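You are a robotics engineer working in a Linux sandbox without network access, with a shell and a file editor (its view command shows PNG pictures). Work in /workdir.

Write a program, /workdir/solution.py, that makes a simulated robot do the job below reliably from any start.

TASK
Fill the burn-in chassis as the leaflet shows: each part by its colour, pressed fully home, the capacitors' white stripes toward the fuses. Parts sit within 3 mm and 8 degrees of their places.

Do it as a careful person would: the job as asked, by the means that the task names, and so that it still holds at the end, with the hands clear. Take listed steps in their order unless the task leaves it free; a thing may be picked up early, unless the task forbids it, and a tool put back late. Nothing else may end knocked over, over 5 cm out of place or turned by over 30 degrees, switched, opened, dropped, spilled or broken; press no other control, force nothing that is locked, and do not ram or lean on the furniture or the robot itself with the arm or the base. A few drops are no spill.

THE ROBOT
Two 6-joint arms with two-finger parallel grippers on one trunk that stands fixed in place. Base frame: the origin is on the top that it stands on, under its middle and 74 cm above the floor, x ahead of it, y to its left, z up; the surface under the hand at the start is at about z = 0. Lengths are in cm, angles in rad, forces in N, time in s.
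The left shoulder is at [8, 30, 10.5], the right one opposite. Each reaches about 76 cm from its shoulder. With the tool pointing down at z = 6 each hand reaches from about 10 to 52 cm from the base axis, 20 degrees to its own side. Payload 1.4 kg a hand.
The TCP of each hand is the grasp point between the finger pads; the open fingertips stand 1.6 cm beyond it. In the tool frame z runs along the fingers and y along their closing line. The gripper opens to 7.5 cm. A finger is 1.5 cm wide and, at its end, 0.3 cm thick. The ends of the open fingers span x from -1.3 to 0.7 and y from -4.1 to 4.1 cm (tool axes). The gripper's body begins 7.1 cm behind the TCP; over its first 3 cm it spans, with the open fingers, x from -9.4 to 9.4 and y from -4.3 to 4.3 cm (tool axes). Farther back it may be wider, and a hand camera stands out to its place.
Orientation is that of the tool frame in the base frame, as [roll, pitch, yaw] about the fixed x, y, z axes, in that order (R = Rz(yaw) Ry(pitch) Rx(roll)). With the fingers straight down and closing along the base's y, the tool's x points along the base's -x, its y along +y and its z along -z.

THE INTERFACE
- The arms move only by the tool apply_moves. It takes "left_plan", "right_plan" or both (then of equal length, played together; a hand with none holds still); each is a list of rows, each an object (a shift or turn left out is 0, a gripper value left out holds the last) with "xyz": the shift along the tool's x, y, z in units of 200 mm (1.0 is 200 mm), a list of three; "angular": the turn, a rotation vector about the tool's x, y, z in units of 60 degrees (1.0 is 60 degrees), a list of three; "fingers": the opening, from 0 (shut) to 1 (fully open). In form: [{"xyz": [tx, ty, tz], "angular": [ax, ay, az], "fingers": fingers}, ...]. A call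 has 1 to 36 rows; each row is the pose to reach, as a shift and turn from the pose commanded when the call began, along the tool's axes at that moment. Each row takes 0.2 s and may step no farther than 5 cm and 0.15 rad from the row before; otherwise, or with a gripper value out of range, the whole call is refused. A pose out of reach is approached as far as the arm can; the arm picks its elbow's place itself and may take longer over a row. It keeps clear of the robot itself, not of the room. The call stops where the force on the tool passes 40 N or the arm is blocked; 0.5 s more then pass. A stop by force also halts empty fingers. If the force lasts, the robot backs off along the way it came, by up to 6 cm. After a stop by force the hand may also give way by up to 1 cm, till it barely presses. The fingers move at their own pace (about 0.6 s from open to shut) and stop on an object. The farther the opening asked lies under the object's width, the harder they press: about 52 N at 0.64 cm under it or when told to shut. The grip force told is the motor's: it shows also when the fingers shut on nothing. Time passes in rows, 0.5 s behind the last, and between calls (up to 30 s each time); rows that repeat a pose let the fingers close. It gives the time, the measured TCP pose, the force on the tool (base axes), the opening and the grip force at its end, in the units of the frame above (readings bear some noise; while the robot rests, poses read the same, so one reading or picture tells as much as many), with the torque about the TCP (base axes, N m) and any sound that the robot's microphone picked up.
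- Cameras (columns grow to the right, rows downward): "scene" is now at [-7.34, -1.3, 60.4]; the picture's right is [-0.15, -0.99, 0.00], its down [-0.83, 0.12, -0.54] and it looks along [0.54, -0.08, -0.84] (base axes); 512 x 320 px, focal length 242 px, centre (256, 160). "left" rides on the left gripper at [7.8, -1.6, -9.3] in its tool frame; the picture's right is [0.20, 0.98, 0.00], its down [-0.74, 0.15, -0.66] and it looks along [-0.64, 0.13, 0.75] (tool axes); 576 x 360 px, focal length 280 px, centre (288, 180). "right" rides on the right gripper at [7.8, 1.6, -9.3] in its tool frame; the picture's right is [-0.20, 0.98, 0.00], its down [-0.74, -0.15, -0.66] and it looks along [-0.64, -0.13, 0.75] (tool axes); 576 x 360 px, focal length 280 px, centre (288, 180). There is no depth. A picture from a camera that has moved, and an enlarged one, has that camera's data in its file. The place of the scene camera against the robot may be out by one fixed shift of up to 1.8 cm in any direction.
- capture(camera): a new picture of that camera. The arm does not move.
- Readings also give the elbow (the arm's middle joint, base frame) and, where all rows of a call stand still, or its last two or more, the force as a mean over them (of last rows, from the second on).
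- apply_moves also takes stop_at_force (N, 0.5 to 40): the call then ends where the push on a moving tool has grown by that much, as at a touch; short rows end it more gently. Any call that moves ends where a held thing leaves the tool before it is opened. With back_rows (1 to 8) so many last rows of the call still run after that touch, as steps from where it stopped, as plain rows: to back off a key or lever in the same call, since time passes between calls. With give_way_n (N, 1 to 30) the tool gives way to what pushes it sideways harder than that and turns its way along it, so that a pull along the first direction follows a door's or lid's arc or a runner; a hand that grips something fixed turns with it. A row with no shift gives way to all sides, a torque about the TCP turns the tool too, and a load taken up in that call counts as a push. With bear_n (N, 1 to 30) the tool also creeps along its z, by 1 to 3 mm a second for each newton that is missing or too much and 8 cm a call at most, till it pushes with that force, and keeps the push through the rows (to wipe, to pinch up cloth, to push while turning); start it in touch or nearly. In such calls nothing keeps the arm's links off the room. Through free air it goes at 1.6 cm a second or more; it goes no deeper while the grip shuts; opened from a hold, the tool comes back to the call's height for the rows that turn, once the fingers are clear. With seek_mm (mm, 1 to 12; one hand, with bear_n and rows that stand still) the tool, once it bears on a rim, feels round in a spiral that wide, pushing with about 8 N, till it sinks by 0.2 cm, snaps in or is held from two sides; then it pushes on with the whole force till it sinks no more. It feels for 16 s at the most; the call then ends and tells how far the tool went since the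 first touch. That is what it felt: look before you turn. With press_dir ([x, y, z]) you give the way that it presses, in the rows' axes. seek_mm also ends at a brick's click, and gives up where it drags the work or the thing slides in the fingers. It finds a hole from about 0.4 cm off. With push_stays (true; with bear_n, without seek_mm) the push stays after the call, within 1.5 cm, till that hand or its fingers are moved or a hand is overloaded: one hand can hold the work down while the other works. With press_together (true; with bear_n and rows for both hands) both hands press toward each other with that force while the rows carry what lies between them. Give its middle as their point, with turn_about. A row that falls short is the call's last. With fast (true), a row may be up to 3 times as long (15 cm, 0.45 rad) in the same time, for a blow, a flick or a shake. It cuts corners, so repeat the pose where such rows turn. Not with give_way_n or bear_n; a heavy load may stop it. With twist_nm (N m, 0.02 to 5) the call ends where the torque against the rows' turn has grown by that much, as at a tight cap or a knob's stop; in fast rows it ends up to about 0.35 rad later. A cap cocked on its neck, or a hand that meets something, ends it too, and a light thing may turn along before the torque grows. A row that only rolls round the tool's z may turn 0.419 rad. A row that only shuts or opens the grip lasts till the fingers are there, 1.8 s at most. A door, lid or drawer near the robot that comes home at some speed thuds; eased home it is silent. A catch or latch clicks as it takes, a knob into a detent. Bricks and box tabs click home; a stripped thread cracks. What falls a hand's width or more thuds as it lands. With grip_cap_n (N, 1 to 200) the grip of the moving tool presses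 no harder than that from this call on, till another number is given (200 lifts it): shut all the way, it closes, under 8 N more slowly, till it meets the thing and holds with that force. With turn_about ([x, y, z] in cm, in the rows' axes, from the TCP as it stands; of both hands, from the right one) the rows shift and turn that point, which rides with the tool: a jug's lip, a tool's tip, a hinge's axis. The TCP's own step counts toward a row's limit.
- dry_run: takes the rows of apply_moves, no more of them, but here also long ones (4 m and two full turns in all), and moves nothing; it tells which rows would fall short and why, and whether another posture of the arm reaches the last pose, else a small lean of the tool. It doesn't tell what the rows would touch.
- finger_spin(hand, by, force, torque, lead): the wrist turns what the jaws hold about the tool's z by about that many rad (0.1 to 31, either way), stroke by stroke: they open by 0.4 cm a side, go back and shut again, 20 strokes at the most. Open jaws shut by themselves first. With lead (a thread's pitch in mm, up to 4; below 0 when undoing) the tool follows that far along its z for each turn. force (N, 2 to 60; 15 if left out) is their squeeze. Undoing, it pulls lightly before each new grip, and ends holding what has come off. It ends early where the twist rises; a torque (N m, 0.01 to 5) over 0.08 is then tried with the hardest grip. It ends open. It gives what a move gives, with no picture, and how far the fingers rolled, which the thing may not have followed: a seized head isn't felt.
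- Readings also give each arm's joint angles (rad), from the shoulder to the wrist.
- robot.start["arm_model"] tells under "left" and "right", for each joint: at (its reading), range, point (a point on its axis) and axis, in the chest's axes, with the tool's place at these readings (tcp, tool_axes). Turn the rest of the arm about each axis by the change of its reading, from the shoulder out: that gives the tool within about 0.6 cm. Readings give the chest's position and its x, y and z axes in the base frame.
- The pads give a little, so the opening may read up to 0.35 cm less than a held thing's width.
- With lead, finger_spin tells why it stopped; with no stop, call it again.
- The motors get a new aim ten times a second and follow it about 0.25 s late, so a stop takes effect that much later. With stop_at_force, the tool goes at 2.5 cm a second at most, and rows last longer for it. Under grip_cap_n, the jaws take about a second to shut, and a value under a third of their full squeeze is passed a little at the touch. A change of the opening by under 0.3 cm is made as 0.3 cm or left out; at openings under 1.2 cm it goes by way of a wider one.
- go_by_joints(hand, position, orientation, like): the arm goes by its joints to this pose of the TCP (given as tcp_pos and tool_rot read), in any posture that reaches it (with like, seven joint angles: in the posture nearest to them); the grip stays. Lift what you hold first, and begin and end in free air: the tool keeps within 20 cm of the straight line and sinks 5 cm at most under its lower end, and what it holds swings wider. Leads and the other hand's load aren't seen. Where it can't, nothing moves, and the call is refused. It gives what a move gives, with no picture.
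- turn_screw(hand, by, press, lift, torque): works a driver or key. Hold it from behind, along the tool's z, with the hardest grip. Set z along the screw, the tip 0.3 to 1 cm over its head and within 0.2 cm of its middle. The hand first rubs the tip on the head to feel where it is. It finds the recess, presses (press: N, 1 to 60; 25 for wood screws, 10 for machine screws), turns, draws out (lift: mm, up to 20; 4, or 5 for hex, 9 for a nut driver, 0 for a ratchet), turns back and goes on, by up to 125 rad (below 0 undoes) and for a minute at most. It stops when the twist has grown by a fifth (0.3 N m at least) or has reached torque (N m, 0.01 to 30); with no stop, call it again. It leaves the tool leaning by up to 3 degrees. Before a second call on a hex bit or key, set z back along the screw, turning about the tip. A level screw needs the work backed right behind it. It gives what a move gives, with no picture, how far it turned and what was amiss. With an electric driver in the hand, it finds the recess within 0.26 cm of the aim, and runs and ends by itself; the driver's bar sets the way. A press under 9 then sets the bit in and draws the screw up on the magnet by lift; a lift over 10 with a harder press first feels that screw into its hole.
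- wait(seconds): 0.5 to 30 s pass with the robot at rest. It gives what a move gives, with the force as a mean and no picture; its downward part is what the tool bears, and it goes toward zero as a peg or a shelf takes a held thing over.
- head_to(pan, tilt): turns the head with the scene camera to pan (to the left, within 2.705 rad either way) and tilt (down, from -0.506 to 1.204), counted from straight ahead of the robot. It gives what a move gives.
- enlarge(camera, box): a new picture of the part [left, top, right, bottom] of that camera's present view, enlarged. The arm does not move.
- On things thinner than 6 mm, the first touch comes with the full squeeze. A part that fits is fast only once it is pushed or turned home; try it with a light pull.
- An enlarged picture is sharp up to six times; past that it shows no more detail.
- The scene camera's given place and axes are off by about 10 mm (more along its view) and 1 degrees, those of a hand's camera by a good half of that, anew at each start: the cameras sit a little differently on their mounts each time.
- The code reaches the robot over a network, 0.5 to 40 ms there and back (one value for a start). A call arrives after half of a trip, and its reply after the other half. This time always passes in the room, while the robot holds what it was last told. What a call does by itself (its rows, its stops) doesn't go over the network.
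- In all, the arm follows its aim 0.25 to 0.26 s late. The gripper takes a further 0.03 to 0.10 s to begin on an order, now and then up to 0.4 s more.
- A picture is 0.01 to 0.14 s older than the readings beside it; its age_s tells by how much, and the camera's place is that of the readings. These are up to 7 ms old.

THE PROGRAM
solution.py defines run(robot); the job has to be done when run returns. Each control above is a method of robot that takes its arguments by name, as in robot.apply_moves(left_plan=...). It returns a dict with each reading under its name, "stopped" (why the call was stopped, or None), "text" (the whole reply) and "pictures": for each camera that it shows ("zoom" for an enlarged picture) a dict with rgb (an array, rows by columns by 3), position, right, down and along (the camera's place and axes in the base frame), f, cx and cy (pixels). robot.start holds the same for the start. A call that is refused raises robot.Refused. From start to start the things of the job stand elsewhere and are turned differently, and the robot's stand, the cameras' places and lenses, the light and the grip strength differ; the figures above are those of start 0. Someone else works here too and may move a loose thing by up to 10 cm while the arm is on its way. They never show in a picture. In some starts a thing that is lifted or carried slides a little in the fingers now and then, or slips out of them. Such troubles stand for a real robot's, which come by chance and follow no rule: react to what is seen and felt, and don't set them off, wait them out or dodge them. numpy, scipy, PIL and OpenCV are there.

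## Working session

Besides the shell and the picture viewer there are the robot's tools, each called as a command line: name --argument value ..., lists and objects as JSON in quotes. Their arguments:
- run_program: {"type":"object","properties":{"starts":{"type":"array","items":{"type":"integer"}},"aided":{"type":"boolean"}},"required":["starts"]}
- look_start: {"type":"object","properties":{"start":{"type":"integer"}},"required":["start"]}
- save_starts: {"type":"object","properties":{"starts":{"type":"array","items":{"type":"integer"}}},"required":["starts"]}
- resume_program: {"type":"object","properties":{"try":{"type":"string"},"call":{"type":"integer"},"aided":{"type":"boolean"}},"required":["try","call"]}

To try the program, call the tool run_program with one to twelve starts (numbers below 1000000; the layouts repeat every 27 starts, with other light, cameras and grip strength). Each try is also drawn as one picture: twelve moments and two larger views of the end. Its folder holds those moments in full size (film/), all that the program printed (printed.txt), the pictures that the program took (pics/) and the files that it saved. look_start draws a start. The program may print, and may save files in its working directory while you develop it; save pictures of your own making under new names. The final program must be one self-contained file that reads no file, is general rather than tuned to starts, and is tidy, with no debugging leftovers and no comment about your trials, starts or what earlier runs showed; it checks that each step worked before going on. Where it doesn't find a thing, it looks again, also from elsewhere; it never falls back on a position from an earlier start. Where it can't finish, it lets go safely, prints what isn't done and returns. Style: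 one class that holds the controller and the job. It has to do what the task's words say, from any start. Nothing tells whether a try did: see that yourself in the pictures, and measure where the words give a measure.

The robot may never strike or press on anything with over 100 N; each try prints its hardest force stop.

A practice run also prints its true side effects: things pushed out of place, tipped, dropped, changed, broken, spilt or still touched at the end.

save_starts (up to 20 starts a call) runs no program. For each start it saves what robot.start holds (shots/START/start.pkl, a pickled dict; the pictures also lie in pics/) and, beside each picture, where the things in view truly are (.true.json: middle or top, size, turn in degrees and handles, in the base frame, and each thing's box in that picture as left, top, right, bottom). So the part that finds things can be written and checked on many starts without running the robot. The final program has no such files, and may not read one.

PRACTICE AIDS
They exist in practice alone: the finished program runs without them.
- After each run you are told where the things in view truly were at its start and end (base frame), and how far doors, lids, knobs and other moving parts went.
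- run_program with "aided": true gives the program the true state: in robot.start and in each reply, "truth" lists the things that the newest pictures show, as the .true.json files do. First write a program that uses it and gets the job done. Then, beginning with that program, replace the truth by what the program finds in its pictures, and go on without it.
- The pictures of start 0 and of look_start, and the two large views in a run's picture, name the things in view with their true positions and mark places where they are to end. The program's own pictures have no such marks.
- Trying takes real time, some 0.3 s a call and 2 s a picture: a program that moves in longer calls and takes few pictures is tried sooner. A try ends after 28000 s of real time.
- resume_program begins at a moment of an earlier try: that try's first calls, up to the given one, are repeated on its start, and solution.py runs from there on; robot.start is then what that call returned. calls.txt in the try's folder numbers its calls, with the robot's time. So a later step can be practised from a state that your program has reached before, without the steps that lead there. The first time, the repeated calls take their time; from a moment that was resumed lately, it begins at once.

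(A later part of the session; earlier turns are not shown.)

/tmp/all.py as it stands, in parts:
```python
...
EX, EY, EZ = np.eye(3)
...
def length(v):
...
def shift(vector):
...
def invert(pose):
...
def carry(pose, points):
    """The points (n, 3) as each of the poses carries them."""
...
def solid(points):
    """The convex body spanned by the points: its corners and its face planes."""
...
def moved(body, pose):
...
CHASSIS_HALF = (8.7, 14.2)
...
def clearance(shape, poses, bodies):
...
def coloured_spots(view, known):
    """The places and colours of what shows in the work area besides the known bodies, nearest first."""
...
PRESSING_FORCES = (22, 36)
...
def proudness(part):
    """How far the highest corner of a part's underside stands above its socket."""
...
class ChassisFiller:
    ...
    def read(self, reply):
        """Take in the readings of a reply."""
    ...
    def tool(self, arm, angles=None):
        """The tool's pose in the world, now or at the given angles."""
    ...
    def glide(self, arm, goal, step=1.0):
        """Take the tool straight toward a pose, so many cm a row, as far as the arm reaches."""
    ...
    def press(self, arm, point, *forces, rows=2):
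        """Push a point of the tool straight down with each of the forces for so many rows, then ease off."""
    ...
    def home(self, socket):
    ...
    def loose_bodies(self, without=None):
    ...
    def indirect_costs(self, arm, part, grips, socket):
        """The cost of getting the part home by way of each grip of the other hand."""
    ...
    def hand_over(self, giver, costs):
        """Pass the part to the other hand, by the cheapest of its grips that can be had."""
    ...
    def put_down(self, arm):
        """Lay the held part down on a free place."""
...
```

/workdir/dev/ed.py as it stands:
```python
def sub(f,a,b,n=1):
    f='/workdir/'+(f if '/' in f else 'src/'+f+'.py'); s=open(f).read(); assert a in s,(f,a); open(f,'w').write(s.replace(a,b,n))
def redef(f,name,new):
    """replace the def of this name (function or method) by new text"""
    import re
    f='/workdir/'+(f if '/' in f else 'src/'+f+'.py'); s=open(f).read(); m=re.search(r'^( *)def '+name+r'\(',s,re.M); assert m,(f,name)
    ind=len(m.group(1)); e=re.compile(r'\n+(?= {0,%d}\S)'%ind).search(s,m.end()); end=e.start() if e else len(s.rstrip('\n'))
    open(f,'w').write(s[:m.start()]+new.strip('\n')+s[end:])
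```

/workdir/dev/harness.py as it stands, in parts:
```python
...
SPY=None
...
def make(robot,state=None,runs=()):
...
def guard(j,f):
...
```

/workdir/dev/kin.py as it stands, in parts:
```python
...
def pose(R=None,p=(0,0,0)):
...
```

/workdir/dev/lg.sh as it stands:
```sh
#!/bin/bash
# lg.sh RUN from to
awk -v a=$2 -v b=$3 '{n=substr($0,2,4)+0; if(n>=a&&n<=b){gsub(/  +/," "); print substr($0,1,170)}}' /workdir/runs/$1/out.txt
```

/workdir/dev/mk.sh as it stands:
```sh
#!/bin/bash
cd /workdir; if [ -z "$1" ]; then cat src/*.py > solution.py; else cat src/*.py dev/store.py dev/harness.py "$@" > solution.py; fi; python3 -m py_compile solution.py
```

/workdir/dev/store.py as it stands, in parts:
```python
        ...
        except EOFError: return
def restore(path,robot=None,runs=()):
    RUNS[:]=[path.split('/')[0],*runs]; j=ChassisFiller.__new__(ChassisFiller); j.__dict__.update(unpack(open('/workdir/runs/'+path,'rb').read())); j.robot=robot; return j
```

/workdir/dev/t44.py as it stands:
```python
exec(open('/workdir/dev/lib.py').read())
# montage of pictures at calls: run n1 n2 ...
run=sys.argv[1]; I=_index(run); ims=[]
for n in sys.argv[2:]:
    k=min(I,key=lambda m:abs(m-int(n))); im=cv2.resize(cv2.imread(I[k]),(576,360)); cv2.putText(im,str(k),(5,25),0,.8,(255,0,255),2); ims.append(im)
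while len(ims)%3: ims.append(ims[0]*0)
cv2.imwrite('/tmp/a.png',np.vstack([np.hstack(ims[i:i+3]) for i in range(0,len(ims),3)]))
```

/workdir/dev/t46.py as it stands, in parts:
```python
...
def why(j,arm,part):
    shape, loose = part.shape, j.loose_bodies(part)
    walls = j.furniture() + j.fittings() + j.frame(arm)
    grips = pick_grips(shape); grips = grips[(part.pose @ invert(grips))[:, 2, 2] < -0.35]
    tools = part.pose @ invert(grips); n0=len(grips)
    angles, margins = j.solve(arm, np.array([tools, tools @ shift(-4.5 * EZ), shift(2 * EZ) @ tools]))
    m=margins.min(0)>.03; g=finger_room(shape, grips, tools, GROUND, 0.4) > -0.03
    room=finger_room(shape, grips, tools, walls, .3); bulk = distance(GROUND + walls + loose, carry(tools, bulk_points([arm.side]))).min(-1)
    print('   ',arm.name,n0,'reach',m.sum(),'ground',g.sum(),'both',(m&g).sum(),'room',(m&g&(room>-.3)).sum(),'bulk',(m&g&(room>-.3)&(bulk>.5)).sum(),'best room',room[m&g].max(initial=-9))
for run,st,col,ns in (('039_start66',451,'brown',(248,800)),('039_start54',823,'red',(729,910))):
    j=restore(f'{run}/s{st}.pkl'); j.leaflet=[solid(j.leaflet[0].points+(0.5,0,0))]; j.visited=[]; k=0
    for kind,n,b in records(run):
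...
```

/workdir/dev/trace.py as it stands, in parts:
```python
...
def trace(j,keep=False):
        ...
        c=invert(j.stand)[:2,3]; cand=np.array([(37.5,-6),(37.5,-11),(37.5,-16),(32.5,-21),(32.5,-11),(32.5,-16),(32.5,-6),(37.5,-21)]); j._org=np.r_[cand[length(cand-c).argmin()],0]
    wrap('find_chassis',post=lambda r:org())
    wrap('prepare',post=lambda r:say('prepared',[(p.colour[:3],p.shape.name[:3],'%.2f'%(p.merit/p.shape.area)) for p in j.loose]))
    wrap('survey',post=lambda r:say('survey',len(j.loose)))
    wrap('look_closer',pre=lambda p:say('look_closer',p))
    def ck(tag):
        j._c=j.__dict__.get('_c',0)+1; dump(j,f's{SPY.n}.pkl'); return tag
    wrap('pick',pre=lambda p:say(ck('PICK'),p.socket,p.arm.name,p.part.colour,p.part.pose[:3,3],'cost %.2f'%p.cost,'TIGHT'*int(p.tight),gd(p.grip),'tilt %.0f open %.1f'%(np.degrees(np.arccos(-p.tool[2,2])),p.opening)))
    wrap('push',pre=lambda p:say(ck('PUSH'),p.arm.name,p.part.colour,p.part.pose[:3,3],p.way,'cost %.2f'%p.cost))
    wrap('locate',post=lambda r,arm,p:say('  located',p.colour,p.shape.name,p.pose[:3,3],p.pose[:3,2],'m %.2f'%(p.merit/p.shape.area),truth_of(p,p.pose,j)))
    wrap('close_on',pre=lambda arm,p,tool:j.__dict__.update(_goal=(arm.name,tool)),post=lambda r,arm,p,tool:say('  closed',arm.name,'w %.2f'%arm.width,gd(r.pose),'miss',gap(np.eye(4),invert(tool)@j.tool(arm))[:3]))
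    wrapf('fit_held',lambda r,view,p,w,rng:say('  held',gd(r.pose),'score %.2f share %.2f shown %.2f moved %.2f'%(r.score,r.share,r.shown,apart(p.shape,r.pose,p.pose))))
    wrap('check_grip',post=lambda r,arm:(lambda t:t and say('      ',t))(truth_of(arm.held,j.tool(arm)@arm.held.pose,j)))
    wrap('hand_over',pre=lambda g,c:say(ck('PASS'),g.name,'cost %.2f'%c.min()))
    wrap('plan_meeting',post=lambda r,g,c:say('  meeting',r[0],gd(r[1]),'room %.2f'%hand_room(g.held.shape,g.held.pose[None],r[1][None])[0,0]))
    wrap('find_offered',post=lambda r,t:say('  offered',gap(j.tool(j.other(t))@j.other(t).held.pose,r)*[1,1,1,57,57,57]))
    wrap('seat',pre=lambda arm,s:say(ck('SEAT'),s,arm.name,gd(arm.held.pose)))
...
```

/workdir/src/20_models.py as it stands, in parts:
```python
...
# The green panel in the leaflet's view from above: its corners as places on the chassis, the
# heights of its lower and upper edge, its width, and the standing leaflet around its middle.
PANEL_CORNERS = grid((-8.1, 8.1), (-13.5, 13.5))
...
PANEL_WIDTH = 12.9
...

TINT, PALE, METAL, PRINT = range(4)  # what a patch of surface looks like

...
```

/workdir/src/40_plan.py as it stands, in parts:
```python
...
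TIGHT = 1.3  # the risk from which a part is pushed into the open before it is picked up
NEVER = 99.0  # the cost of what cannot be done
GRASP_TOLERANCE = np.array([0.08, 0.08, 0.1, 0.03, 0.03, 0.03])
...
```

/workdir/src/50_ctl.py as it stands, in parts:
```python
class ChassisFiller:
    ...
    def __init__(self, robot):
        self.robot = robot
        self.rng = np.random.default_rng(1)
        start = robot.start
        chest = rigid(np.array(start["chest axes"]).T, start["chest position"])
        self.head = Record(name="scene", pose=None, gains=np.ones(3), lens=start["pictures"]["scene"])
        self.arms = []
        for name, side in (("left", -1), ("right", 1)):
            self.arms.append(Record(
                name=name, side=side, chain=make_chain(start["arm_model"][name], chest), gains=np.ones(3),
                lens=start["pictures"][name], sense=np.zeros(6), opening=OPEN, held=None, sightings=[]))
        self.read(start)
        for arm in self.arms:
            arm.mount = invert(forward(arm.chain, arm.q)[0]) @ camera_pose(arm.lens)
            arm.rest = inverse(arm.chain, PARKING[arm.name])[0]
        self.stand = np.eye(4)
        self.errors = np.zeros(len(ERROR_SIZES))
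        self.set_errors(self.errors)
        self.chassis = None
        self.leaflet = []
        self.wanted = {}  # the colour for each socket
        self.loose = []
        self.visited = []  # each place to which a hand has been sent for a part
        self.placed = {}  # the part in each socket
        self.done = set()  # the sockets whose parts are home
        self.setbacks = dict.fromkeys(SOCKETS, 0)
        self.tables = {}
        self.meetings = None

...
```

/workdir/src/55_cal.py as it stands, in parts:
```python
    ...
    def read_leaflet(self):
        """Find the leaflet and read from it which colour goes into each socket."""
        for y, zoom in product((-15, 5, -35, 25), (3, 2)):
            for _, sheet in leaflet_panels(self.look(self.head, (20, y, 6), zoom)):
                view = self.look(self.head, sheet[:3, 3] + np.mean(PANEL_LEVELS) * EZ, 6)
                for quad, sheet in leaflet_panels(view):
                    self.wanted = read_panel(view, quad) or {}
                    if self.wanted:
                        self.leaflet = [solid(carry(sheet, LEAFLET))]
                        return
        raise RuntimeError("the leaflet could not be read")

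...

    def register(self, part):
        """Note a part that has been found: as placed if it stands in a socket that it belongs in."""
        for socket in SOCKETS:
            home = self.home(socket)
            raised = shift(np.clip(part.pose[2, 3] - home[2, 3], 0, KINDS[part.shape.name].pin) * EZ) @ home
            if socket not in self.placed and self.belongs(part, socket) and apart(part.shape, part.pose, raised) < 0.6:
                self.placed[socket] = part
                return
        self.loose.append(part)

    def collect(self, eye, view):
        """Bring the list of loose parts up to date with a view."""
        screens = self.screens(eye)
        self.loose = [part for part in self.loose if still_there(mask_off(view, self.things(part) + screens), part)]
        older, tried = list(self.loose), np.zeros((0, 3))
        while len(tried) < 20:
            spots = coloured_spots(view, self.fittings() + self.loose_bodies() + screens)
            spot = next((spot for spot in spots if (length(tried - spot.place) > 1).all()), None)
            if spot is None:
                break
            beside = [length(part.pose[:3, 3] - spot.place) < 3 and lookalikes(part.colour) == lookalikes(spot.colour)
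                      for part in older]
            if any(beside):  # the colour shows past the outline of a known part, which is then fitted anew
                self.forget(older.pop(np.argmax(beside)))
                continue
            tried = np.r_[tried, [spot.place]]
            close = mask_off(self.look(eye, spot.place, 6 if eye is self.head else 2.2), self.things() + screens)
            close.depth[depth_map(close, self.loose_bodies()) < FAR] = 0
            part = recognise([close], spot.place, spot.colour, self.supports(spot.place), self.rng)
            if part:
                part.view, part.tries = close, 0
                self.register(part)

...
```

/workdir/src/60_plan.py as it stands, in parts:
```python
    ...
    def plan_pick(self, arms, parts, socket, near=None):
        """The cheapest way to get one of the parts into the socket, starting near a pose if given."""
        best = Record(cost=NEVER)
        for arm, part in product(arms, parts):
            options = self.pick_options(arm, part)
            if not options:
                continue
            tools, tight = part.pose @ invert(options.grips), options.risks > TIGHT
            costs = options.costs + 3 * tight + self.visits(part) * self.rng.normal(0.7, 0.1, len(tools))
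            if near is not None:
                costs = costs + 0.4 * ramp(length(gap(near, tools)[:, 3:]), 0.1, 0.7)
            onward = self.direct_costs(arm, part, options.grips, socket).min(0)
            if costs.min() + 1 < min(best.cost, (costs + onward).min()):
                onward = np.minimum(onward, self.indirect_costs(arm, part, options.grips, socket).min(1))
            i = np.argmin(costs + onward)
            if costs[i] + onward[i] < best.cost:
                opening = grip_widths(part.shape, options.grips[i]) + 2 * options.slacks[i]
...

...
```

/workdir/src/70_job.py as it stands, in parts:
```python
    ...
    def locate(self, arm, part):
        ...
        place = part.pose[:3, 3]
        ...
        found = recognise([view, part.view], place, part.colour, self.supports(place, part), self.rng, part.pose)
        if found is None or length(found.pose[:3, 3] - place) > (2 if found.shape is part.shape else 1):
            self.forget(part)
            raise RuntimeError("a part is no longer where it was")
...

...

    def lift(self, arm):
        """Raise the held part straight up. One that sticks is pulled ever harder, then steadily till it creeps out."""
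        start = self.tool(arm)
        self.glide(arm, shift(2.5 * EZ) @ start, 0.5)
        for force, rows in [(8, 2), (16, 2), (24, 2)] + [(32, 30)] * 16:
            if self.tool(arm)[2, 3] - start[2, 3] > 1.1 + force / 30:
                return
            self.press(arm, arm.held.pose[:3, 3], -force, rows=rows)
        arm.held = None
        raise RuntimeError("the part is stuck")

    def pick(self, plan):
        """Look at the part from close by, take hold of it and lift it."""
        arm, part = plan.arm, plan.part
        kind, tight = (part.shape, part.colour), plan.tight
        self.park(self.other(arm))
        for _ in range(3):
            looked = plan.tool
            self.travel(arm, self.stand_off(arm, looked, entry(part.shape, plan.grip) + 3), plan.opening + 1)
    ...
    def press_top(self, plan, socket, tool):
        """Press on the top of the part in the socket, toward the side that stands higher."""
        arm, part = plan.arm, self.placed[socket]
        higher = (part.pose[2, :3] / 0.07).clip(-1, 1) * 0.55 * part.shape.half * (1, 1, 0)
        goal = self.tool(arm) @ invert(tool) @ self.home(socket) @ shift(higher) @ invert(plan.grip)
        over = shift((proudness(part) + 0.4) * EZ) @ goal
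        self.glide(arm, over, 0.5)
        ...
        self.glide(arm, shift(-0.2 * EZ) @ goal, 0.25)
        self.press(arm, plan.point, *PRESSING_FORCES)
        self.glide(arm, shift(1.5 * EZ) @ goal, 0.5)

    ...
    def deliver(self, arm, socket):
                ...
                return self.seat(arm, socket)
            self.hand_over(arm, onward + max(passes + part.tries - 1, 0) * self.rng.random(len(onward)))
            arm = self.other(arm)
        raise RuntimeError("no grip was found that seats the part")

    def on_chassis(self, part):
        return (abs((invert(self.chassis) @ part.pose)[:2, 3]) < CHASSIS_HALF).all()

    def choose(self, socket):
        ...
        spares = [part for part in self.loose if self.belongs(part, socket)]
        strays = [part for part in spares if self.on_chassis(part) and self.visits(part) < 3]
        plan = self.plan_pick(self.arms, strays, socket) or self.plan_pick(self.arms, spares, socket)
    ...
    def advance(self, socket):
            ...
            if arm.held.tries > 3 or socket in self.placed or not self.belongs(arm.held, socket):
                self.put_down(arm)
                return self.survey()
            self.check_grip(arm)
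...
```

```bash
cd /workdir; python3 - <<'EOF'
exec(open('/workdir/dev/ed.py').read())
sub('20_models','''LEAFLET = np.array([(x, y, z) for x, z in ((-3.0, 0), (10.5, 26.6), (16.4, 0)) for y in (-8.5, 33.8)])
''','''LEAFLET = np.array([(x, y, z) for x, z in ((-3.0, 0), (10.5, 26.6), (16.4, 0)) for y in (-8.5, 33.8)])
PRINTED = np.array([(x, y, z) for x, z in ((-2.0, 2.6), (10.0, 26.6), (14.5, 2.6)) for y in (-8.5, 33.8)])
''')
sub('20_models','''heights of its lower and upper edge, its width, and the standing leaflet around its middle.''','''heights of its lower and upper edge, and its width; around its middle, the standing leaflet
# and the part of it that bears pictures.''')
sub('50_ctl','''        self.leaflet = []
''','''        self.leaflet, self.printed = [], []
''')
sub('55_cal','self.leaflet = [solid(carry(sheet, LEAFLET))]','self.leaflet, self.printed = [solid(carry(sheet, LEAFLET))], [solid(carry(sheet, PRINTED))]')
redef('50_ctl','fittings','''
    def seated(self, without=None):
        """The bodies of the parts in their sockets."""
        return [moved(part.shape.body, self.home(socket))
                for socket, part in self.placed.items() if part is not without]

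    def fittings(self, without=None):
        return self.leaflet + self.seated(without)
''')
sub('55_cal','spots = coloured_spots(view, self.fittings() + self.loose_bodies() + screens)','spots = coloured_spots(view, self.printed + self.seated() + self.loose_bodies() + screens)')
sub('55_cal','''    def register(self, part):''','''    def is_phantom(self, part):
        """Whether what was taken for a loose part is one that already stands in a socket."""
        return clearance(part.shape, part.pose, self.seated()) < -0.35

    def register(self, part):''')
sub('55_cal','''            if part:
                part.view''','''            if part and not self.is_phantom(part):
                part.view''')
sub('70_job','''        if found is None or length(found.pose[:3, 3] - place) > (2 if found.shape is part.shape else 1):
''','''        if (found is None or self.is_phantom(found)
                or length(found.pose[:3, 3] - place) > (2 if found.shape is part.shape else 1)):
''')
redef('70_job','lift','''
    def lift(self, arm):
        """Raise the held part straight up. One that sticks is pulled ever harder, then steadily till it creeps out.

        The chassis would come along with a hard pull, so a part on it gets only the light ones.
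        """
        start, pulls = self.tool(arm), [(8, 2), (16, 2)]
        if not self.on_chassis(start @ arm.held.pose):
            pulls += [(24, 2)] + [(32, 30)] * 16
        self.glide(arm, shift(2.5 * EZ) @ start, 0.5)
        for force, rows in pulls + [(pulls[-1][0], 0)]:
            if self.tool(arm)[2, 3] - start[2, 3] > 1.1 + force / 30:
                return
            if rows:
                self.press(arm, arm.held.pose[:3, 3], -force, rows=rows)
        arm.held = None
        raise RuntimeError("the part is stuck")
''')
redef('70_job','on_chassis','''
    def on_chassis(self, pose):
        return (abs((invert(self.chassis) @ pose)[:2, 3]) < CHASSIS_HALF).all()
''')
sub('70_job','self.on_chassis(part) and','self.on_chassis(part.pose) and')
# staged pressing
sub('70_job','''        """Press on the top of the part in the socket, toward the side that stands higher."""
''','''        """Press on the top of the part in the socket, toward the side that stands higher.

        The farther it has to go, the less hard: should it give at once, the hand follows with a blow.
        """
''')
sub('70_job','self.press(arm, plan.point, *PRESSING_FORCES)','self.press(arm, plan.point, *np.minimum(PRESSING_FORCES, 47 - 19 * min(proudness(part), 1.7)))')
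# put down where no way onward
sub('60_plan','''                onward = np.minimum(onward, self.indirect_costs(arm, part, options.grips, socket).min(1))
''','''                onward = np.minimum(onward, self.indirect_costs(arm, part, options.grips, socket).min(1))
                onward = onward.clip(max=RELAYING)
''')
sub('40_plan','''NEVER = 99.0''','''RELAYING = 12.0  # the cost of laying a part down in the open to take it anew
NEVER = 99.0''')
sub('70_job','''            self.hand_over(arm, onward + max(''','''            if onward.min() >= NEVER:
                break
            self.hand_over(arm, onward + max(''')
sub('70_job','''        raise RuntimeError("no grip was found that seats the part")''','''        self.put_down(arm)
        raise RuntimeError("no grip was found that seats the part")''')
EOF
sed -i 's/^def restore(path,robot=None,runs=()):$/def restore(path,robot=None,runs=()):\n    j=_restore(path,robot,runs)\n    if "printed" not in vars(j):\n        P=j.leaflet[0].points; j.leaflet=[solid(P+(0.5,0,0))]; j.printed=[solid(P+np.repeat([(1.5,0,2.6),(0,0,0),(-1.5,0,2.6)],2,0))]\n    return j\ndef _restore(path,robot=None,runs=()):/' dev/store.py
sed -i 's/; j.leaflet=\[solid(j.leaflet\[0\].points+(0.5,0,0))\] if .039. in st else j.leaflet//; s/; j.leaflet=\[solid(j.leaflet\[0\].points+(0.5,0,0))\]//' dev/t45.py dev/t46.py
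python3 dev/t46.py | grep -A2 start54 | grep -v right\ [0-9]; ls dev/*.py | tr '\n' ' '; cat dev/res*.py | head -20
```

```text
039_start54 729 [ 16.81 -31.67   1.11] [-0.95  0.27  0.13] leaflet room 1.83
    PICK ('12.66', 'right', np.False_, 'lean 135 roll   0 at [-0.41  0.    1.21]') PUSH ('5.16', 'right', array([-2.57,  0.39,  0.  ]), '0.0')
039_start54 739 [ 17.32 -30.68   0.47] [-0.85  0.53 -0.04] leaflet room 0.69
    PICK None PUSH ('6.06', 'right', array([ 0.95, -2.42,  0.  ]), '0.0')
039_start54 756 [ 15.6  -27.25   1.68] [ 0.88  0.33 -0.33] leaflet room -0.09
    PICK ('3.43', 'right', np.False_, 'lean -45 roll 180 at [-0.41  0.    1.71]') PUSH None
039_start54 763 [ 16.5  -30.19   1.22] [-0.04  0.02  1.  ] leaflet room 0.60
    PICK ('12.11', 'right', np.False_, 'lean 150 roll  90 at [0.  0.  1.6]') PUSH ('6.36', 'right', array([ 0.45, -2.56,  0.  ]), '0.0')
039_start54 776 [ 17.43 -30.53   0.86] [-0.98  0.13 -0.17] leaflet room 0.83
    PICK ('17.39', 'right', np.True_, 'lean 120 roll   0 at [0.5  0.   1.31]') PUSH None
039_start54 829 [ 16.55 -30.21   1.28] [-0.15  0.08  0.98] leaflet room 0.69
    PICK ('12.19', 'right', np.False_, 'lean 150 roll -90 at [-0.29  0.    1.6 ]') PUSH ('6.45', 'right', array([ 0.45, -2.56,  0.  ]), '0.0')
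dev/base.py dev/ctl.py dev/ctx.py dev/data.py dev/e1.py dev/e10.py dev/e11.py dev/e12.py dev/e13.py dev/e14.py dev/e15.py dev/e2.py dev/e3.py dev/e4.py dev/e5.py dev/e6.py dev/e7.py dev/e8.py dev/e9.py dev/ed.py dev/f1.py dev/fitcal.py dev/full.py dev/harness.py dev/kin.py dev/lib.py dev/mont.py dev/r1.py dev/r2.py dev/s1.py dev/sm.py dev/store.py dev/t1.py dev/t10.py dev/t11.py dev/t12.py dev/t13.py dev/t14.py dev/t15.py dev/t2.py dev/t20.py dev/t21.py dev/t22.py dev/t23.py dev/t24.py dev/t25.py dev/t26.py dev/t27.py dev/t28.py dev/t29.py dev/t3.py dev/t30.py dev/t31.py dev/t32.py dev/t33.py dev/t34.py dev/t35.py dev/t36.py dev/t37.py dev/t38.py dev/t39.py dev/t4.py dev/t40.py dev/t41.py dev/t42.py dev/t43.py dev/t44.py dev/t45.py dev/t46.py dev/t5.py dev/t6.py dev/t7.py dev/t8.py dev/t9.py dev/trace.py dev/vis0.py dev/vis1.py dev/x1.py dev/x2.py dev/x3.py dev/x4.py cat: 'dev/res*.py': No such file or directory
```

```bash
cd /workdir; python3 - <<'EOF'
exec(open('/workdir/dev/ed.py').read())
redef('70_job','lift','''
    def lift(self, arm):
        """Raise the held part straight up. One that sticks is pulled ever harder, then steadily till it creeps out.

        The chassis would come along with a hard pull, so a part on it gets only light ones.
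        """
        start = self.tool(arm)
        harder = [(16, 2)] if self.on_chassis(start @ arm.held.pose) else [(24, 2)] + [(32, 30)] * 16
        self.glide(arm, shift(2.5 * EZ) @ start, 0.5)
        for force, rows in [(8, 2), (16, 2)] + harder:
            if self.tool(arm)[2, 3] - start[2, 3] > 1.1 + force / 30:
                return
            self.press(arm, arm.held.pose[:3, 3], -force, rows=rows)
        arm.held = None
        raise RuntimeError("the part is stuck")
''')
sub('dev/trace.py',"p.way,'cost %.2f'%p.cost))","p.way,'cost %.2f open %.1f'%(p.cost,p.opening)))")
EOF
cat dev/r2.py; cat > dev/res.sh <<'EOF'
#!/bin/bash
# res.sh RUN N calls [python statements]
cat > /tmp/res.py <<E2
def run(robot):
    j=make(robot,'$1/s$2.pkl'); trace(j); SPY.limit=SPY.n+$3
    $4
    guard(j,j.fill)
E2
/workdir/dev/mk.sh dev/trace.py /tmp/res.py
EOF
chmod +x dev/res.sh; dev/res.sh 039_start66 1248 110 "j.setbacks['C3']=99"
```

```text
def run(robot):
    j=make(robot); D=[]; V=[]
    def f():
        for arm in j.arms: j.anchor(arm)
        for arm in j.arms: j.park(arm)
        j.find_chassis(); j.read_leaflet(); say(''.join(c[0:2] for c in j.wanted.values()),j.room[-1].points[:2].ravel())
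        T=j.robot.capture(camera='scene')['truth']; dump(j,'pre.pkl')
        org=[t for t in T if 'chassis' in t['name']][0]['centre']; org[2]=0
        def raw(target,zoom):
            j.look(j.head,target,zoom); return SPY.last['pictures']['zoom']
        tiles=[raw((x,y,0),2) for x,y in ((6,0),(4,27),(4,-27),(-18,22),(-18,-22))]
        T=[t|dict(c=np.subtract(t['centre'],org)) for t in T if 'burn' not in t['name']]
        pickle.dump(dict(T=T,tiles=tiles,zooms=[raw(t['c'],6) for t in T]),open('views.pkl','wb'))
        rng=np.random.default_rng(int(T[0]['centre'][0]*100))
        for i in range(40):
            arm=j.arms[i%2]; c=arm.chain
            while True:
                q=rng.uniform(c.low+.05,c.high-.05); q[0]=rng.uniform(-.2,1.7)*arm.side; q[4]*=.8
                if 3<forward(c,q)[0][2,3]<30 and length(forward(c,q)[0][:2,3]-c.points[0][:2])<45: break
            aims=np.linspace(arm.aim,q,37); P=forward(c,aims)[0]
            plan=[{"xyz":(s[:3]/20).tolist(),"angular":(s[3:]*3/np.pi).tolist()} for s in gap(np.eye(4),invert(P[0])@P[1:])]
            try: D.append((arm.name,aims[1:],robot.dry_run(**{arm.name+'_plan':plan})['text']))
            except Exception as e: D.append((arm.name,aims[1:],'REF '+str(e)))
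    guard(j,f); pickle.dump(D,open('d.pkl','wb'))
```

resume_program --try "039_start66" --call 1248 --aided true

```text
start 66: the program ran to its end; ended at 2126 s after 110 calls; force stops 1, the hardest at 40 N; side effects: burn link7 is still touched; picture: runs/041_start66/film.png
truly, at the start (base frame, cm): blue plug-in capacitor middle [41.5, 1.7, 2.1], turned 178.0 degrees; brown plug-in capacitor middle [45.4, 12.8, 2.1], turned -104.0 degrees; brown plug-in capacitor middle [50.8, -29.2, 2.1], turned 155.0 degrees; blue plug-in capacitor middle [48.3, -44.4, 2.1], turned -89.0 degrees; orange plug-in relay middle [56.3, 1.9, 1.3], turned -88.0 degrees; orange plug-in relay middle [38.7, 18.4, 2.1], turned -143.0 degrees; orange plug-in relay middle [38.5, -35.0, 3.6], turned -90.0 degrees; red shorting link middle [33.9, -35.2, 1.4], turned 175.0 degrees; red shorting link middle [36.2, -50.2, 1.4], turned 104.0 degrees; yellow blade fuse middle [30.5, -35.0, 3.1], turned -90.0 degrees; blue blade fuse middle [24.3, -2.1, 1.3], turned -104.0 degrees; yellow blade fuse middle [23.7, 8.8, 1.3], turned -29.0 degrees; blue blade fuse middle [18.8, 4.2, 0.7], turned 103.0 degrees; burn-in chassis middle [37.5, -16.0, 2.5], turned -90.0 degrees; burn-in kit board middle [36.5, -16.0, 1.3], turned -90.0 degrees; burn-in leaflet middle [63.5, -23.0, 13.3], turned -90.0 degrees
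truly, at the end (base frame, cm): blue plug-in capacitor middle [42.7, -21.4, 5.8], turned -90.0 degrees; brown plug-in capacitor middle [42.7, -10.6, 5.8], turned -90.0 degrees; brown plug-in capacitor middle [53.2, -28.6, 1.8], turned 0.0 degrees; blue plug-in capacitor middle [42.7, -5.2, 5.8], turned -90.0 degrees; orange plug-in relay middle [37.3, -18.7, 5.2], turned -90.0 degrees; orange plug-in relay middle [37.3, -13.3, 5.2], turned -90.0 degrees; orange plug-in relay middle [37.3, -7.9, 5.2], turned -89.0 degrees; red shorting link middle [37.3, -26.8, 4.7], turned 90.0 degrees; red shorting link middle [42.7, -26.8, 4.7], turned -89.0 degrees; yellow blade fuse middle [30.5, -35.0, 3.1], turned -90.0 degrees; blue blade fuse middle [24.3, -2.1, 1.3], turned -104.0 degrees; yellow blade fuse middle [23.8, 8.8, 1.3], turned -29.0 degrees; blue blade fuse middle [18.6, 4.2, 0.7], turned 101.0 degrees; burn-in chassis middle [37.5, -16.0, 2.5], turned -90.0 degrees; burn-in kit board middle [36.5, -16.0, 1.3], turned -90.0 degrees; burn-in leaflet middle [63.5, -23.0, 13.3], turned -90.0 degrees
```

```bash
cd /workdir; dev/lg.sh 041_start66 1248 1400 | grep -v "pins \|press \| F \[" | cut -c1-150 | head -40
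```

```text
[1248 1968.8] PICK J2 right red [ -3.27 -17.96 1.74] cost 10.45 TIGHT lean 90 roll 180 at [-0.58 0. 1.3 ] tilt 6 open 3.7
[1250 1978.9] located red link [ -3.41 -18.48 1.63] [-0.07 -1. -0.01] m 0.84 err [ 0.13 -0.07 0.23]
[1250 1978.9] ** Setback: the part does not lie as it seemed to
[1259 1984.8] survey 6
[1259 1984.8] PUSH right red [ -3.41 -18.48 1.63] [ -0.3 -12.1 0. ] cost 2.13 open 1.3
[1261 1989.6] located red link [ -3.43 -18.58 1.61] [-0.07 -1. -0.03] m 0.86 err [ 0.11 -0.18 0.18]
[1275 2008.9] survey 6
[1275 2008.9] PICK J2 right red [ -3.43 -31.35 1.69] cost 3.51 lean 75 roll 180 at [0.56 0. 1.25] tilt 10 open 4.7
[1278 2016.6] located red link [ -3.28 -31.65 1.42] [ 0.01 -1. -0.06] m 1.12 err [ 0.13 -0.14 -0.03]
[1286 2025.5] closed right w 3.00 lean 75 roll 180 at [0.26 0. 1.44] miss [-0.13 0.08 0.02]
[1288 2027.5] held lean 77 roll 180 at [ 0.24 -0.02 1.3 ] score 0.96 share 0.90 shown 0.89 moved 0.20
[1288 2027.5] err [ 0.12 -0.19 0.13]
[1288 2027.5] PASS right cost 3.10
[1288 2027.5] meeting [ 0.26 -0.65 1.1 -0.46 -0.89 1.35] lean-150 roll -90 at [0.64 0. 1.57] room 0.48
[1290 2035.2] held lean 77 roll 180 at [ 0.26 -0.02 1.27] score 0.89 share 0.90 shown 0.88 moved 0.04
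[1290 2035.2] err [0.12 0.15 0.01]
[1293 2041.7] offered [ 0.07 -0.1 0.09 -0.03 0.11 0.05]
[1299 2049.5] closed left w 1.10 lean-150 roll -90 at [0.72 0. 1.53] miss [-0.07 -0.03 0.05]
[1303 2053.3] held lean-150 roll -90 at [ 0.83 -0.03 1.46] score 0.39 share 0.85 shown 0.71 moved 0.15
[1303 2053.3] err [0.37 0.1 0.25]
[1304 2057.3] PASS left cost 2.15
[1304 2057.3] meeting [-0.32 -0.56 1.01 -1.31 0.96 -1.76] lean 0 roll 180 at [0. 0. 1.74] room 0.70
[1307 2065.3] held lean-152 roll -90 at [ 0.72 -0.01 1.61] score 0.38 share 0.83 shown 0.72 moved 0.28
[1307 2065.3] err [0.01 0.17 0.2 ]
[1309 2070.9] offered [ 0.29 -0.17 -0.05 -1.54 -0.99 0.19]
[1312 2075.2] closed right w 3.04 lean 0 roll-180 at [0.06 0. 1.75] miss [-0.06 0.03 0.03]
[1316 2079.2] held lean 0 roll-180 at [ 0.04 -0.03 1.92] score 0.79 share 0.95 shown 0.80 moved 0.18
[1316 2079.2] err [0.28 0.23 0.28]
[1317 2083.2] SEAT J2 right lean 0 roll-180 at [ 0.04 -0.03 1.92]
[1320 2088.3] held lean 1 roll -0 at [ 0.1 -0.01 1.86] score 0.88 share 0.86 shown 0.84 moved 0.09
[1320 2088.3] err [0.14 0.12 0.09]
[1352 2118.8] PRESS J2
[1354 2120.7] proud 0.24 lean 0.7 right tilt 0 err [ 0.15 0.06 -0.01]
[1358 2126.5] HALT
[1358 2126.5] cpu 13
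```

```bash
cd /workdir; dev/res.sh 039_start66 369 110 "j.recover()"
```

```text
(no output)
```

resume_program --try "039_start66" --call 369 --aided true

```text
start 66: the program ran to its end; ended at 707 s after 110 calls; force stops 0; side effects: burn capacitor2 is still touched; picture: runs/042_start66/film.png
truly, at the start (base frame, cm): blue plug-in capacitor middle [41.5, 1.7, 2.1], turned 178.0 degrees; brown plug-in capacitor middle [45.4, 12.8, 2.1], turned -104.0 degrees; brown plug-in capacitor middle [50.8, -29.2, 2.1], turned 155.0 degrees; blue plug-in capacitor middle [48.3, -44.4, 2.1], turned -89.0 degrees; orange plug-in relay middle [56.3, 1.9, 1.3], turned -88.0 degrees; orange plug-in relay middle [38.7, 18.4, 2.1], turned -143.0 degrees; orange plug-in relay middle [38.5, -35.0, 3.6], turned -90.0 degrees; red shorting link middle [33.9, -35.2, 1.4], turned 175.0 degrees; red shorting link middle [36.2, -50.2, 1.4], turned 104.0 degrees; yellow blade fuse middle [30.5, -35.0, 3.1], turned -90.0 degrees; blue blade fuse middle [24.3, -2.1, 1.3], turned -104.0 degrees; yellow blade fuse middle [23.7, 8.8, 1.3], turned -29.0 degrees; blue blade fuse middle [18.8, 4.2, 0.7], turned 103.0 degrees; burn-in chassis middle [37.5, -16.0, 2.5], turned -90.0 degrees; burn-in kit board middle [36.5, -16.0, 1.3], turned -90.0 degrees; burn-in leaflet middle [63.5, -23.0, 13.3], turned -90.0 degrees
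truly, at the end (base frame, cm): brown plug-in capacitor middle [42.7, -10.6, 5.8], turned -90.0 degrees; brown plug-in capacitor middle [22.9, -7.7, 12.4], turned -162.0 degrees; blue plug-in capacitor middle [42.7, -5.2, 5.8], turned -90.0 degrees; orange plug-in relay middle [56.3, 1.9, 1.3], turned -88.0 degrees; orange plug-in relay middle [38.7, 18.4, 2.1], turned -143.0 degrees; orange plug-in relay middle [38.5, -35.0, 3.6], turned -90.0 degrees; red shorting link middle [33.9, -35.2, 1.4], turned 175.0 degrees; red shorting link middle [36.2, -50.2, 1.4], turned 104.0 degrees; yellow blade fuse middle [30.5, -35.0, 3.1], turned -90.0 degrees; blue blade fuse middle [24.3, -2.1, 1.3], turned -104.0 degrees; yellow blade fuse middle [23.8, 8.8, 1.3], turned -29.0 degrees; blue blade fuse middle [18.7, 4.2, 0.7], turned 102.0 degrees; burn-in chassis middle [37.5, -16.0, 2.5], turned -90.0 degrees; burn-in kit board middle [36.5, -16.0, 1.3], turned -90.0 degrees; burn-in leaflet middle [63.6, -23.0, 13.3], turned -90.0 degrees
```

```bash
cd /workdir; dev/lg.sh 042_start66 0 1400 | grep -v "pins \|press \| F \[\|^.\{14\}err" | cut -c1-150 | head -30; dev/res.sh 039_start65 449 70
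```

```text
[ 380 532.7] survey 11
[ 380 532.7] PUSH left blue [ 3.98 18.14 2.04] [1.62 2.03 0. ] cost 4.90 open 0.0
[ 382 550.4] located blue capacitor [ 4.35 19.11 2.05] [-0.11 -0.99 0.03] m 1.00 err [-0.3 -1.01 -0.04]
[ 395 570.4] survey 11
[ 395 570.4] PICK C4 left blue [ 5.18 23.26 2.32] cost 2.42 lean -90 roll -15 at [0.89 0. 1.3 ] tilt 5 open 3.5
[ 397 577.9] located blue capacitor [ 5.3 23.45 2.07] [-0.43 -0.9 0.02] m 1.14 err [0.02 0.17 0.08]
[ 405 587.6] closed left w 2.39 lean -91 roll -15 at [0.89 0. 0.93] miss [-0.09 -0.01 0.16]
[ 407 589.5] held lean -91 roll -20 at [ 0.91 -0.01 0.94] score 0.80 share 0.98 shown 0.95 moved 0.13
[ 407 589.5] err [0.09 0.13 0.09]
[ 407 589.5] PASS left cost 1.36
[ 407 589.5] meeting [-0.06 -0.66 1.09 -0.81 0.82 -1.72] lean 0 roll -90 at [0. 0. 1.87] room 0.51
[ 410 597.6] held lean -91 roll -20 at [ 0.94 -0.01 0.9 ] score 0.85 share 0.97 shown 0.95 moved 0.06
[ 410 597.6] err [0.02 0.19 0.26]
[ 412 604.2] offered [ 0.27 -0.16 0.05 -0.55 0.95 0.49]
[ 418 612.0] closed right w 2.43 lean -0 roll -91 at [0.14 0. 1.85] miss [-0.18 0.21 0.02]
[ 422 615.8] held lean 0 roll -91 at [ 0.22 -0.04 2.09] score 0.56 share 1.00 shown 0.84 moved 0.30
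[ 422 615.8] err [0.18 0.26 0.26]
[ 423 620.2] SEAT C4 right lean 0 roll -91 at [ 0.22 -0.04 2.09]
[ 426 625.9] held lean 0 roll -91 at [ 0.26 -0.02 2.04] score 0.69 share 0.99 shown 0.88 moved 0.10
[ 426 625.9] err [ 0.07 -0.05 0.1 ]
[ 446 647.6] PRESS C4
[ 448 649.4] proud 0.11 lean 1.5 right tilt 0 err [ 0.02 -0.02 -0.06]
[ 456 659.1] proud 0.10 lean 1.0 right tilt 0 err [ 0.12 -0.02 -0.06]
[ 456 659.1] DONE C4 err [ 0.12 -0.02 -0.06]
[ 456 659.1] PICK C3 right brown [ 15.91 -12.26 1.84] cost 8.54 TIGHT lean 90 roll -15 at [0.89 0. 1.6 ] tilt 18 open 3.1
[ 459 674.1] located brown capacitor [ 15.94 -12.31 1.88] [-0.01 -1. 0.01] m 0.78 err [ 0.23 -0.14 0.09]
[ 467 683.8] closed right w 2.36 lean 90 roll -30 at [0.96 0. 1.68] miss [-0.04 -0.11 0.02]
[ 469 685.7] held lean 89 roll -32 at [ 0.96 -0. 1.52] score 0.79 share 0.83 shown 0.85 moved 0.24
[ 469 685.7] err [ 0.27 -0.11 0.24]
[ 469 685.7] PASS right cost 2.70
```

resume_program --try "039_start65" --call 449 --aided true

```text
start 65: the program ran to its end; ended at 746 s after 70 calls; force stops 0; side effects: none; picture: runs/043_start65/film.png
truly, at the start (base frame, cm): blue plug-in capacitor middle [51.0, -2.0, 2.1], turned 153.0 degrees; brown plug-in capacitor middle [42.2, 10.4, 2.1], turned 162.0 degrees; brown plug-in capacitor middle [46.5, -35.0, 4.2], turned 0.0 degrees; orange plug-in relay middle [51.6, 4.9, 2.1], turned -176.0 degrees; orange plug-in relay middle [34.2, 14.2, 2.1], turned -118.0 degrees; orange plug-in relay middle [49.0, -20.0, 2.1], turned 78.0 degrees; red shorting link middle [42.4, -41.0, 1.4], turned -84.0 degrees; red shorting link middle [30.5, -41.5, 3.1], turned -90.0 degrees; yellow blade fuse middle [30.5, -35.0, 3.1], turned -90.0 degrees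; blue blade fuse middle [25.5, 7.8, 1.3], turned 140.0 degrees; yellow blade fuse middle [28.5, 15.0, 1.3], turned -121.0 degrees; blue blade fuse middle [21.5, 5.9, 1.3], turned -163.0 degrees; burn-in chassis middle [37.5, -16.0, 2.5], turned -90.0 degrees; burn-in kit board middle [36.5, -16.0, 1.3], turned -90.0 degrees; burn-in leaflet middle [63.5, -23.0, 13.3], turned -90.0 degrees
truly, at the end (base frame, cm): blue plug-in capacitor middle [42.7, -5.2, 5.8], turned -90.0 degrees; brown plug-in capacitor middle [42.7, -16.0, 5.8], turned -90.0 degrees; brown plug-in capacitor middle [42.7, -10.6, 5.8], turned -90.0 degrees; blue plug-in capacitor middle [42.7, -21.4, 5.8], turned -90.0 degrees; orange plug-in relay middle [44.3, 16.2, 2.1], turned 165.0 degrees; orange plug-in relay middle [37.3, -7.9, 5.2], turned 91.0 degrees; orange plug-in relay middle [37.3, -13.3, 5.2], turned 90.0 degrees; red shorting link middle [42.4, -41.0, 1.4], turned -84.0 degrees; red shorting link middle [30.5, -41.5, 3.1], turned -90.0 degrees; yellow blade fuse middle [30.5, -35.0, 3.1], turned -90.0 degrees; blue blade fuse middle [25.4, 7.7, 1.3], turned 140.0 degrees; yellow blade fuse middle [28.5, 14.9, 1.3], turned -121.0 degrees; blue blade fuse middle [21.5, 5.9, 1.3], turned -163.0 degrees; burn-in chassis middle [37.5, -16.0, 2.5], turned -90.0 degrees; burn-in kit board middle [36.5, -16.0, 1.3], turned -90.0 degrees; burn-in leaflet middle [63.5, -23.0, 13.3], turned -90.0 degrees
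```

```bash
cd /workdir; dev/lg.sh 043_start65 0 1400 | grep -v " F \[\|^.\{14\}err" | cut -c1-130 | head -30
```

```text
[ 450 659.5] held lean 36 roll 90 at [1.07 0.01 1.64] score 0.89 share 1.00 shown 0.92 moved 0.03
[ 450 659.5] err [0. 0. 0.06]
[ 450 659.5] SEAT K2 left lean 36 roll 90 at [1.07 0.01 1.64]
[ 452 666.5] align left [(0.3, 94, 0.58), (0.8, 94, 0.58), (2.0, 95, 0.59)] [-0.01 0.01 0. ] [([37.5, -16.0, 2.5], -90.0)]
[ 453 666.5] held lean 35 roll -90 at [1.06 0.02 1.64] score 0.61 share 0.79 shown 0.80 moved 0.07
[ 453 666.5] err [ 0.22 -0.06 0.05]
[ 456 669.0] pins [-0.8 4.3 3.58 1.87 0.61 -0.61] grip [1.04 0.02 1.67] err [ 0.13 -0.03 0.01]
[ 459 671.1] pins [0.02 1.08 4.06 1.58 0.86 0.31] grip [1.04 0.02 1.68] err [ 0.12 -0.04 0.06]
[ 462 673.3] pins [ 1.67 0.19 4.2 1.17 -0.09 -1.76] grip [1.04 0.02 1.68] err [ 0.15 -0.01 -0.03]
[ 465 675.4] pins [ 0.68 -0.41 4.71 0.44 0.12 -1.8 ] grip [1.05 0.02 1.66] err [0.16 0.05 0.02]
[ 466 677.8] press (16,)
[ 470 680.7] held lean 36 roll -90 at [1.06 0.01 1.62] score 0.22 share 0.52 shown 0.71 moved 0.07
[ 470 680.7] err [-0.02 -0.05 0.09]
[ 470 680.7] pins [-0.4 0.41 -4.86 1.37 1.5 -0.47] grip [1.06 0.01 1.62] err [0.1 0.1 0.06]
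[ 470 680.7] press (21, 27, 33)
[ 477 691.5] PRESS K2
[ 479 693.3] proud 0.15 lean 1.2 left tilt 34 err [ 0.09 0.01 -0.05]
[ 483 698.0] press (np.float64(22.0), np.float64(36.0))
[ 488 704.5] proud 0.06 lean 0.2 left tilt 34 err [ 0.09 0.01 -0.05]
[ 488 704.5] DONE K2 err [ 0.09 0.01 -0.05]
[ 488 704.5] PICK K3 left orange [14.19 21.45 2.02] cost 12.11 lean -60 roll 0 at [0. 0. 1.1] tilt 29 open 4.4
[ 490 708.6] located orange relay [14.1 21.29 2.1 ] [ 0.07 -1. -0.01] m 1.06 err [ 0.04 -0.16 -0.01]
[ 498 718.4] closed left w 2.74 lean -60 roll -0 at [0.23 0. 0.99] miss [ 0.34 -0.27 0.27]
[ 500 720.4] held lean -60 roll 1 at [0.47 0.03 0.94] score 0.76 share 0.89 shown 0.80 moved 0.28
[ 500 720.4] err [0.22 0.06 0.03]
[ 500 720.4] PUT left
[ 505 729.2] ** Setback: no grip was found that seats the part
[ 513 733.4] survey 7
[ 513 733.4] PICK K3 left orange [ 7.02 32.73 2.1 ] cost 1.10 lean -90 roll 180 at [0.68 0. 0.8 ] tilt 1 open 4.4
[ 515 739.6] located orange relay [ 6.87 32.91 2.03] [-0.26 -0.96 -0. ] m 1.18 err [-0.08 0.17 -0.08]
```

```bash
cd /workdir
f() { dev/lg.sh $1 $2 $3 | grep -v "^.\{14\}err\|survey" | cut -c1-140; echo; }; f 039_start71 148 160; f 039_start71 712 772 | grep -v meeting; f 039_start66 972 985; f 039_start67 1034 1046
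```

```text
[ 150 233.2] pins [-0.42 1.3 3.86 0.14 0.53 -0.66] grip [ 0.83 -0.01 1.93] err [ 0.08 0.02 -0.01]
[ 153 235.3] pins [ 0.51 -0. 4.03 -0.19 0.26 -0.7 ] grip [ 0.83 -0.01 1.94] err [0.06 0.01 0. ]
[ 154 237.7] press (16,)
[ 155 239.7] F [-2.9 -3.2 11.2]
[ 157 240.6] pins [-0.42 0.33 -3.53 -0.53 1.21 -0.28] grip [ 0.85 -0. 1.92] err [0.11 0.06 0.05]
[ 157 240.6] press (21, 27, 33)
[ 158 242.5] !! apply_moves stopped in row 7 (right hand): the force on the tool passed its limit at 40 N (the readings are from after the s

[ 712 986.5] held lean 102 roll 0 at [ 0.54 -0.02 1.24] score 0.30 share 0.61 shown 0.70 moved 0.21
[ 712 986.5] err [ 0.02 -0.34 0.04]
[ 712 986.5] PASS right cost 3.28
[ 714 991.9] held lean 100 roll -0 at [ 0.54 -0.02 1.2 ] score 0.70 share 0.90 shown 0.84 moved 0.11
[ 714 991.9] err [ 0.46 -0.15 -0.03]
[ 716 995.9] offered [ 0.02 0.48 0.15 -0.09 0.01 0.37]
[ 722 1003.8] ** Setback: the fingers did not close on the part
[ 722 1003.8] miss [-0.17 -0.56 -0.16 1.36 -0.54 0.09] w 0.26 F [-6.8 3.2 0.4]
[ 728 1016.5] held lean 99 roll -0 at [ 0.54 -0.02 1.19] score 0.50 share 0.75 shown 0.79 moved 0.04
[ 728 1016.5] PASS right cost 3.28
[ 730 1019.8] held lean 100 roll -0 at [ 0.56 -0.01 1.17] score 0.78 share 0.90 shown 0.86 moved 0.05
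[ 732 1023.6] offered [ 0.09 0.36 0.08 -0.16 -0. 0.11]
[ 738 1031.6] ** Setback: the fingers did not close on the part
[ 738 1031.6] miss [ 0.02 -0.22 -0.21 0.58 0.24 0.32] w 0.26 F [-5.3 4.7 0.6]
[ 744 1043.7] held lean 101 roll 0 at [0.58 0. 1.13] score 0.66 share 0.88 shown 0.83 moved 0.06
[ 744 1043.7] PASS right cost 3.41
[ 746 1046.6] held lean 101 roll 0 at [0.6 0.01 1.1 ] score 0.76 share 0.90 shown 0.83 moved 0.05
[ 748 1050.8] offered [ 0.08 0.19 0.08 -0.67 0.48 0.29]
[ 753 1057.5] ** Setback: the fingers did not close on the part
[ 753 1057.5] miss [-0.01 -0.14 -0.13 0.72 0.31 0.5 ] w 0.29 F [-6.3 7. 0. ]
[ 759 1069.2] held lean 101 roll -0 at [0.59 0.01 1.1 ] score 0.61 share 0.84 shown 0.81 moved 0.02
[ 759 1069.2] PASS right cost 4.72
[ 761 1072.1] held lean 102 roll 0 at [0.59 0.01 1.11] score 0.78 share 0.89 shown 0.84 moved 0.04
[ 763 1076.3] offered [ 0.1 0.22 0.05 -0.27 0.28 0.23]
[ 769 1084.2] ** Setback: the fingers did not close on the part
[ 769 1084.2] miss [-0.12 -0.11 -0.21 0.29 -0.19 -0.2 ] w 0.26 F [-4.4 9. 0.3]

[ 974 1590.6] pins [ 0.51 0.34 5.17 -0.52 1.26 0.84] grip [-0.33 -0.01 1.31] err [ 0.4 -0.25 -0.03]
[ 975 1593.0] press (16,)
[ 976 1594.9] F [ 2.4 1.1 15.7]
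[ 978 1595.6] pins [-1.35 -0.48 -5.49 -1.64 2.97 0.88] grip [-0.32 -0.01 1.29] err [ 0.38 -0.19 -0. ]
[ 978 1595.6] press (21, 27, 33)
[ 980 1599.0] !! apply_moves stopped in row 5 (right hand): the force on the tool passed its limit at 40 N (the readings are from after the 
[ 985 1604.2] PRESS K1

[1034 1373.4] held lean 45 roll 0 at [0.16 0.04 1.73] score 1.09 share 0.73 shown 0.93 moved 0.36
[1034 1373.4] pins [ 8.34 -0. 6.76 -0.57 -2.57 0.05] grip [0.16 0.04 1.73] err [0.16 0.01 0.07]
[1037 1375.7] align left [(0.3,), (0.8, 49, 0.8)] [-0.05 -0.01 -0.01] [([37.5, -6.0, 2.5], -90.0)]
[1038 1375.7] held lean 56 roll -0 at [0.05 0.07 2.03] score 1.17 share 0.88 shown 0.99 moved 0.58
[1038 1375.7] pins [ 2.06 0.69 3.29 3.04 10.1 -2. ] grip [0.05 0.07 2.03] err [ 0.65 0.06 -0.1 ]
[1041 1378.0] align left [(0.3,), (0.8,), (2.0,)] [-0.05 -0.01 -0.01] [([37.5, -6.0, 2.5], -90.0)]
[1041 1378.0] ** Setback: the sockets are not seen
[1045 1385.0] held lean 51 roll 0 at [0.02 0.07 1.97] score 1.37 share 0.99 shown 1.00 moved 0.17
[1045 1385.0] PASS left cost 5.32
[1045 1385.0] meeting [-0.12 -0.38 0.65 -0.49 0.96 -1.64] lean-150 roll 90 at [0.56 0. 1.42] room 0.56
```

```bash
cd /workdir; dev/lg.sh 039_start71 696 800 | grep "meeting\|PICK\|closed\|PUT" | cut -c1-140; python3 dev/t44.py 039_start71 714 716 728 746 748 763; sed -n '715,724p' runs/039_start71/calls.txt | tr '\n' ';'
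```

```text
[ 700 970.0] PICK J2 right red [ 6. -35.5 1.25] cost 3.89 lean 105 roll 180 at [0.56 0. 1.3 ] tilt 11 open 4.7
[ 710 984.6] closed right w 3.01 lean 104 roll -0 at [0.38 0. 1.32] miss [ 0.08 -0.04 -0.13]
[ 712 986.5] meeting [ 0.53 -0.02 0.28 -1. -0.6 1.77] lean-150 roll -90 at [0.64 0. 1.57] room 0.51
[ 728 1016.5] meeting [ 0.49 -0.14 0.39 -0.63 -0.54 1.81] lean-150 roll -90 at [0.64 0. 1.57] room 0.52
[ 744 1043.7] meeting [ 0.3 -0.6 0.94 -0.96 -0.48 1.81] lean-150 roll -90 at [0.64 0. 1.57] room 0.50
[ 759 1069.2] meeting [ 0.17 -0.86 1.21 -1.02 -0.58 1.82] lean-150 roll -90 at [0.64 0. 1.57] room 0.49
[ 774 1095.5] PUT right
[ 787 1107.8] PICK J2 right red [ -9.3 -32.46 1.52] cost 3.57 lean 105 roll 0 at [0.56 0. 0.95] tilt 16 open 4.7
[ 797 1121.6] closed right w 3.01 lean 105 roll -0 at [0.62 0. 1.13] miss [-0.02 0.15 -0.16]
[ 799 1123.3] meeting [ 0.4 -0.5 0.98 -1.39 -0.6 1.8 ] lean-150 roll -90 at [0.64 0. 1.57] room 0.51
715 995.9 s apply_moves;716 995.9 s enlarge;717 997.5 s apply_moves;718 998.7 s apply_moves;719 999.8 s apply_moves;720 1001.7 s apply_moves;721 1002.9 s apply_moves;722 1003.8 s apply_moves;723 1004.7 s apply_moves;724 1006.8 s apply_moves;
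```

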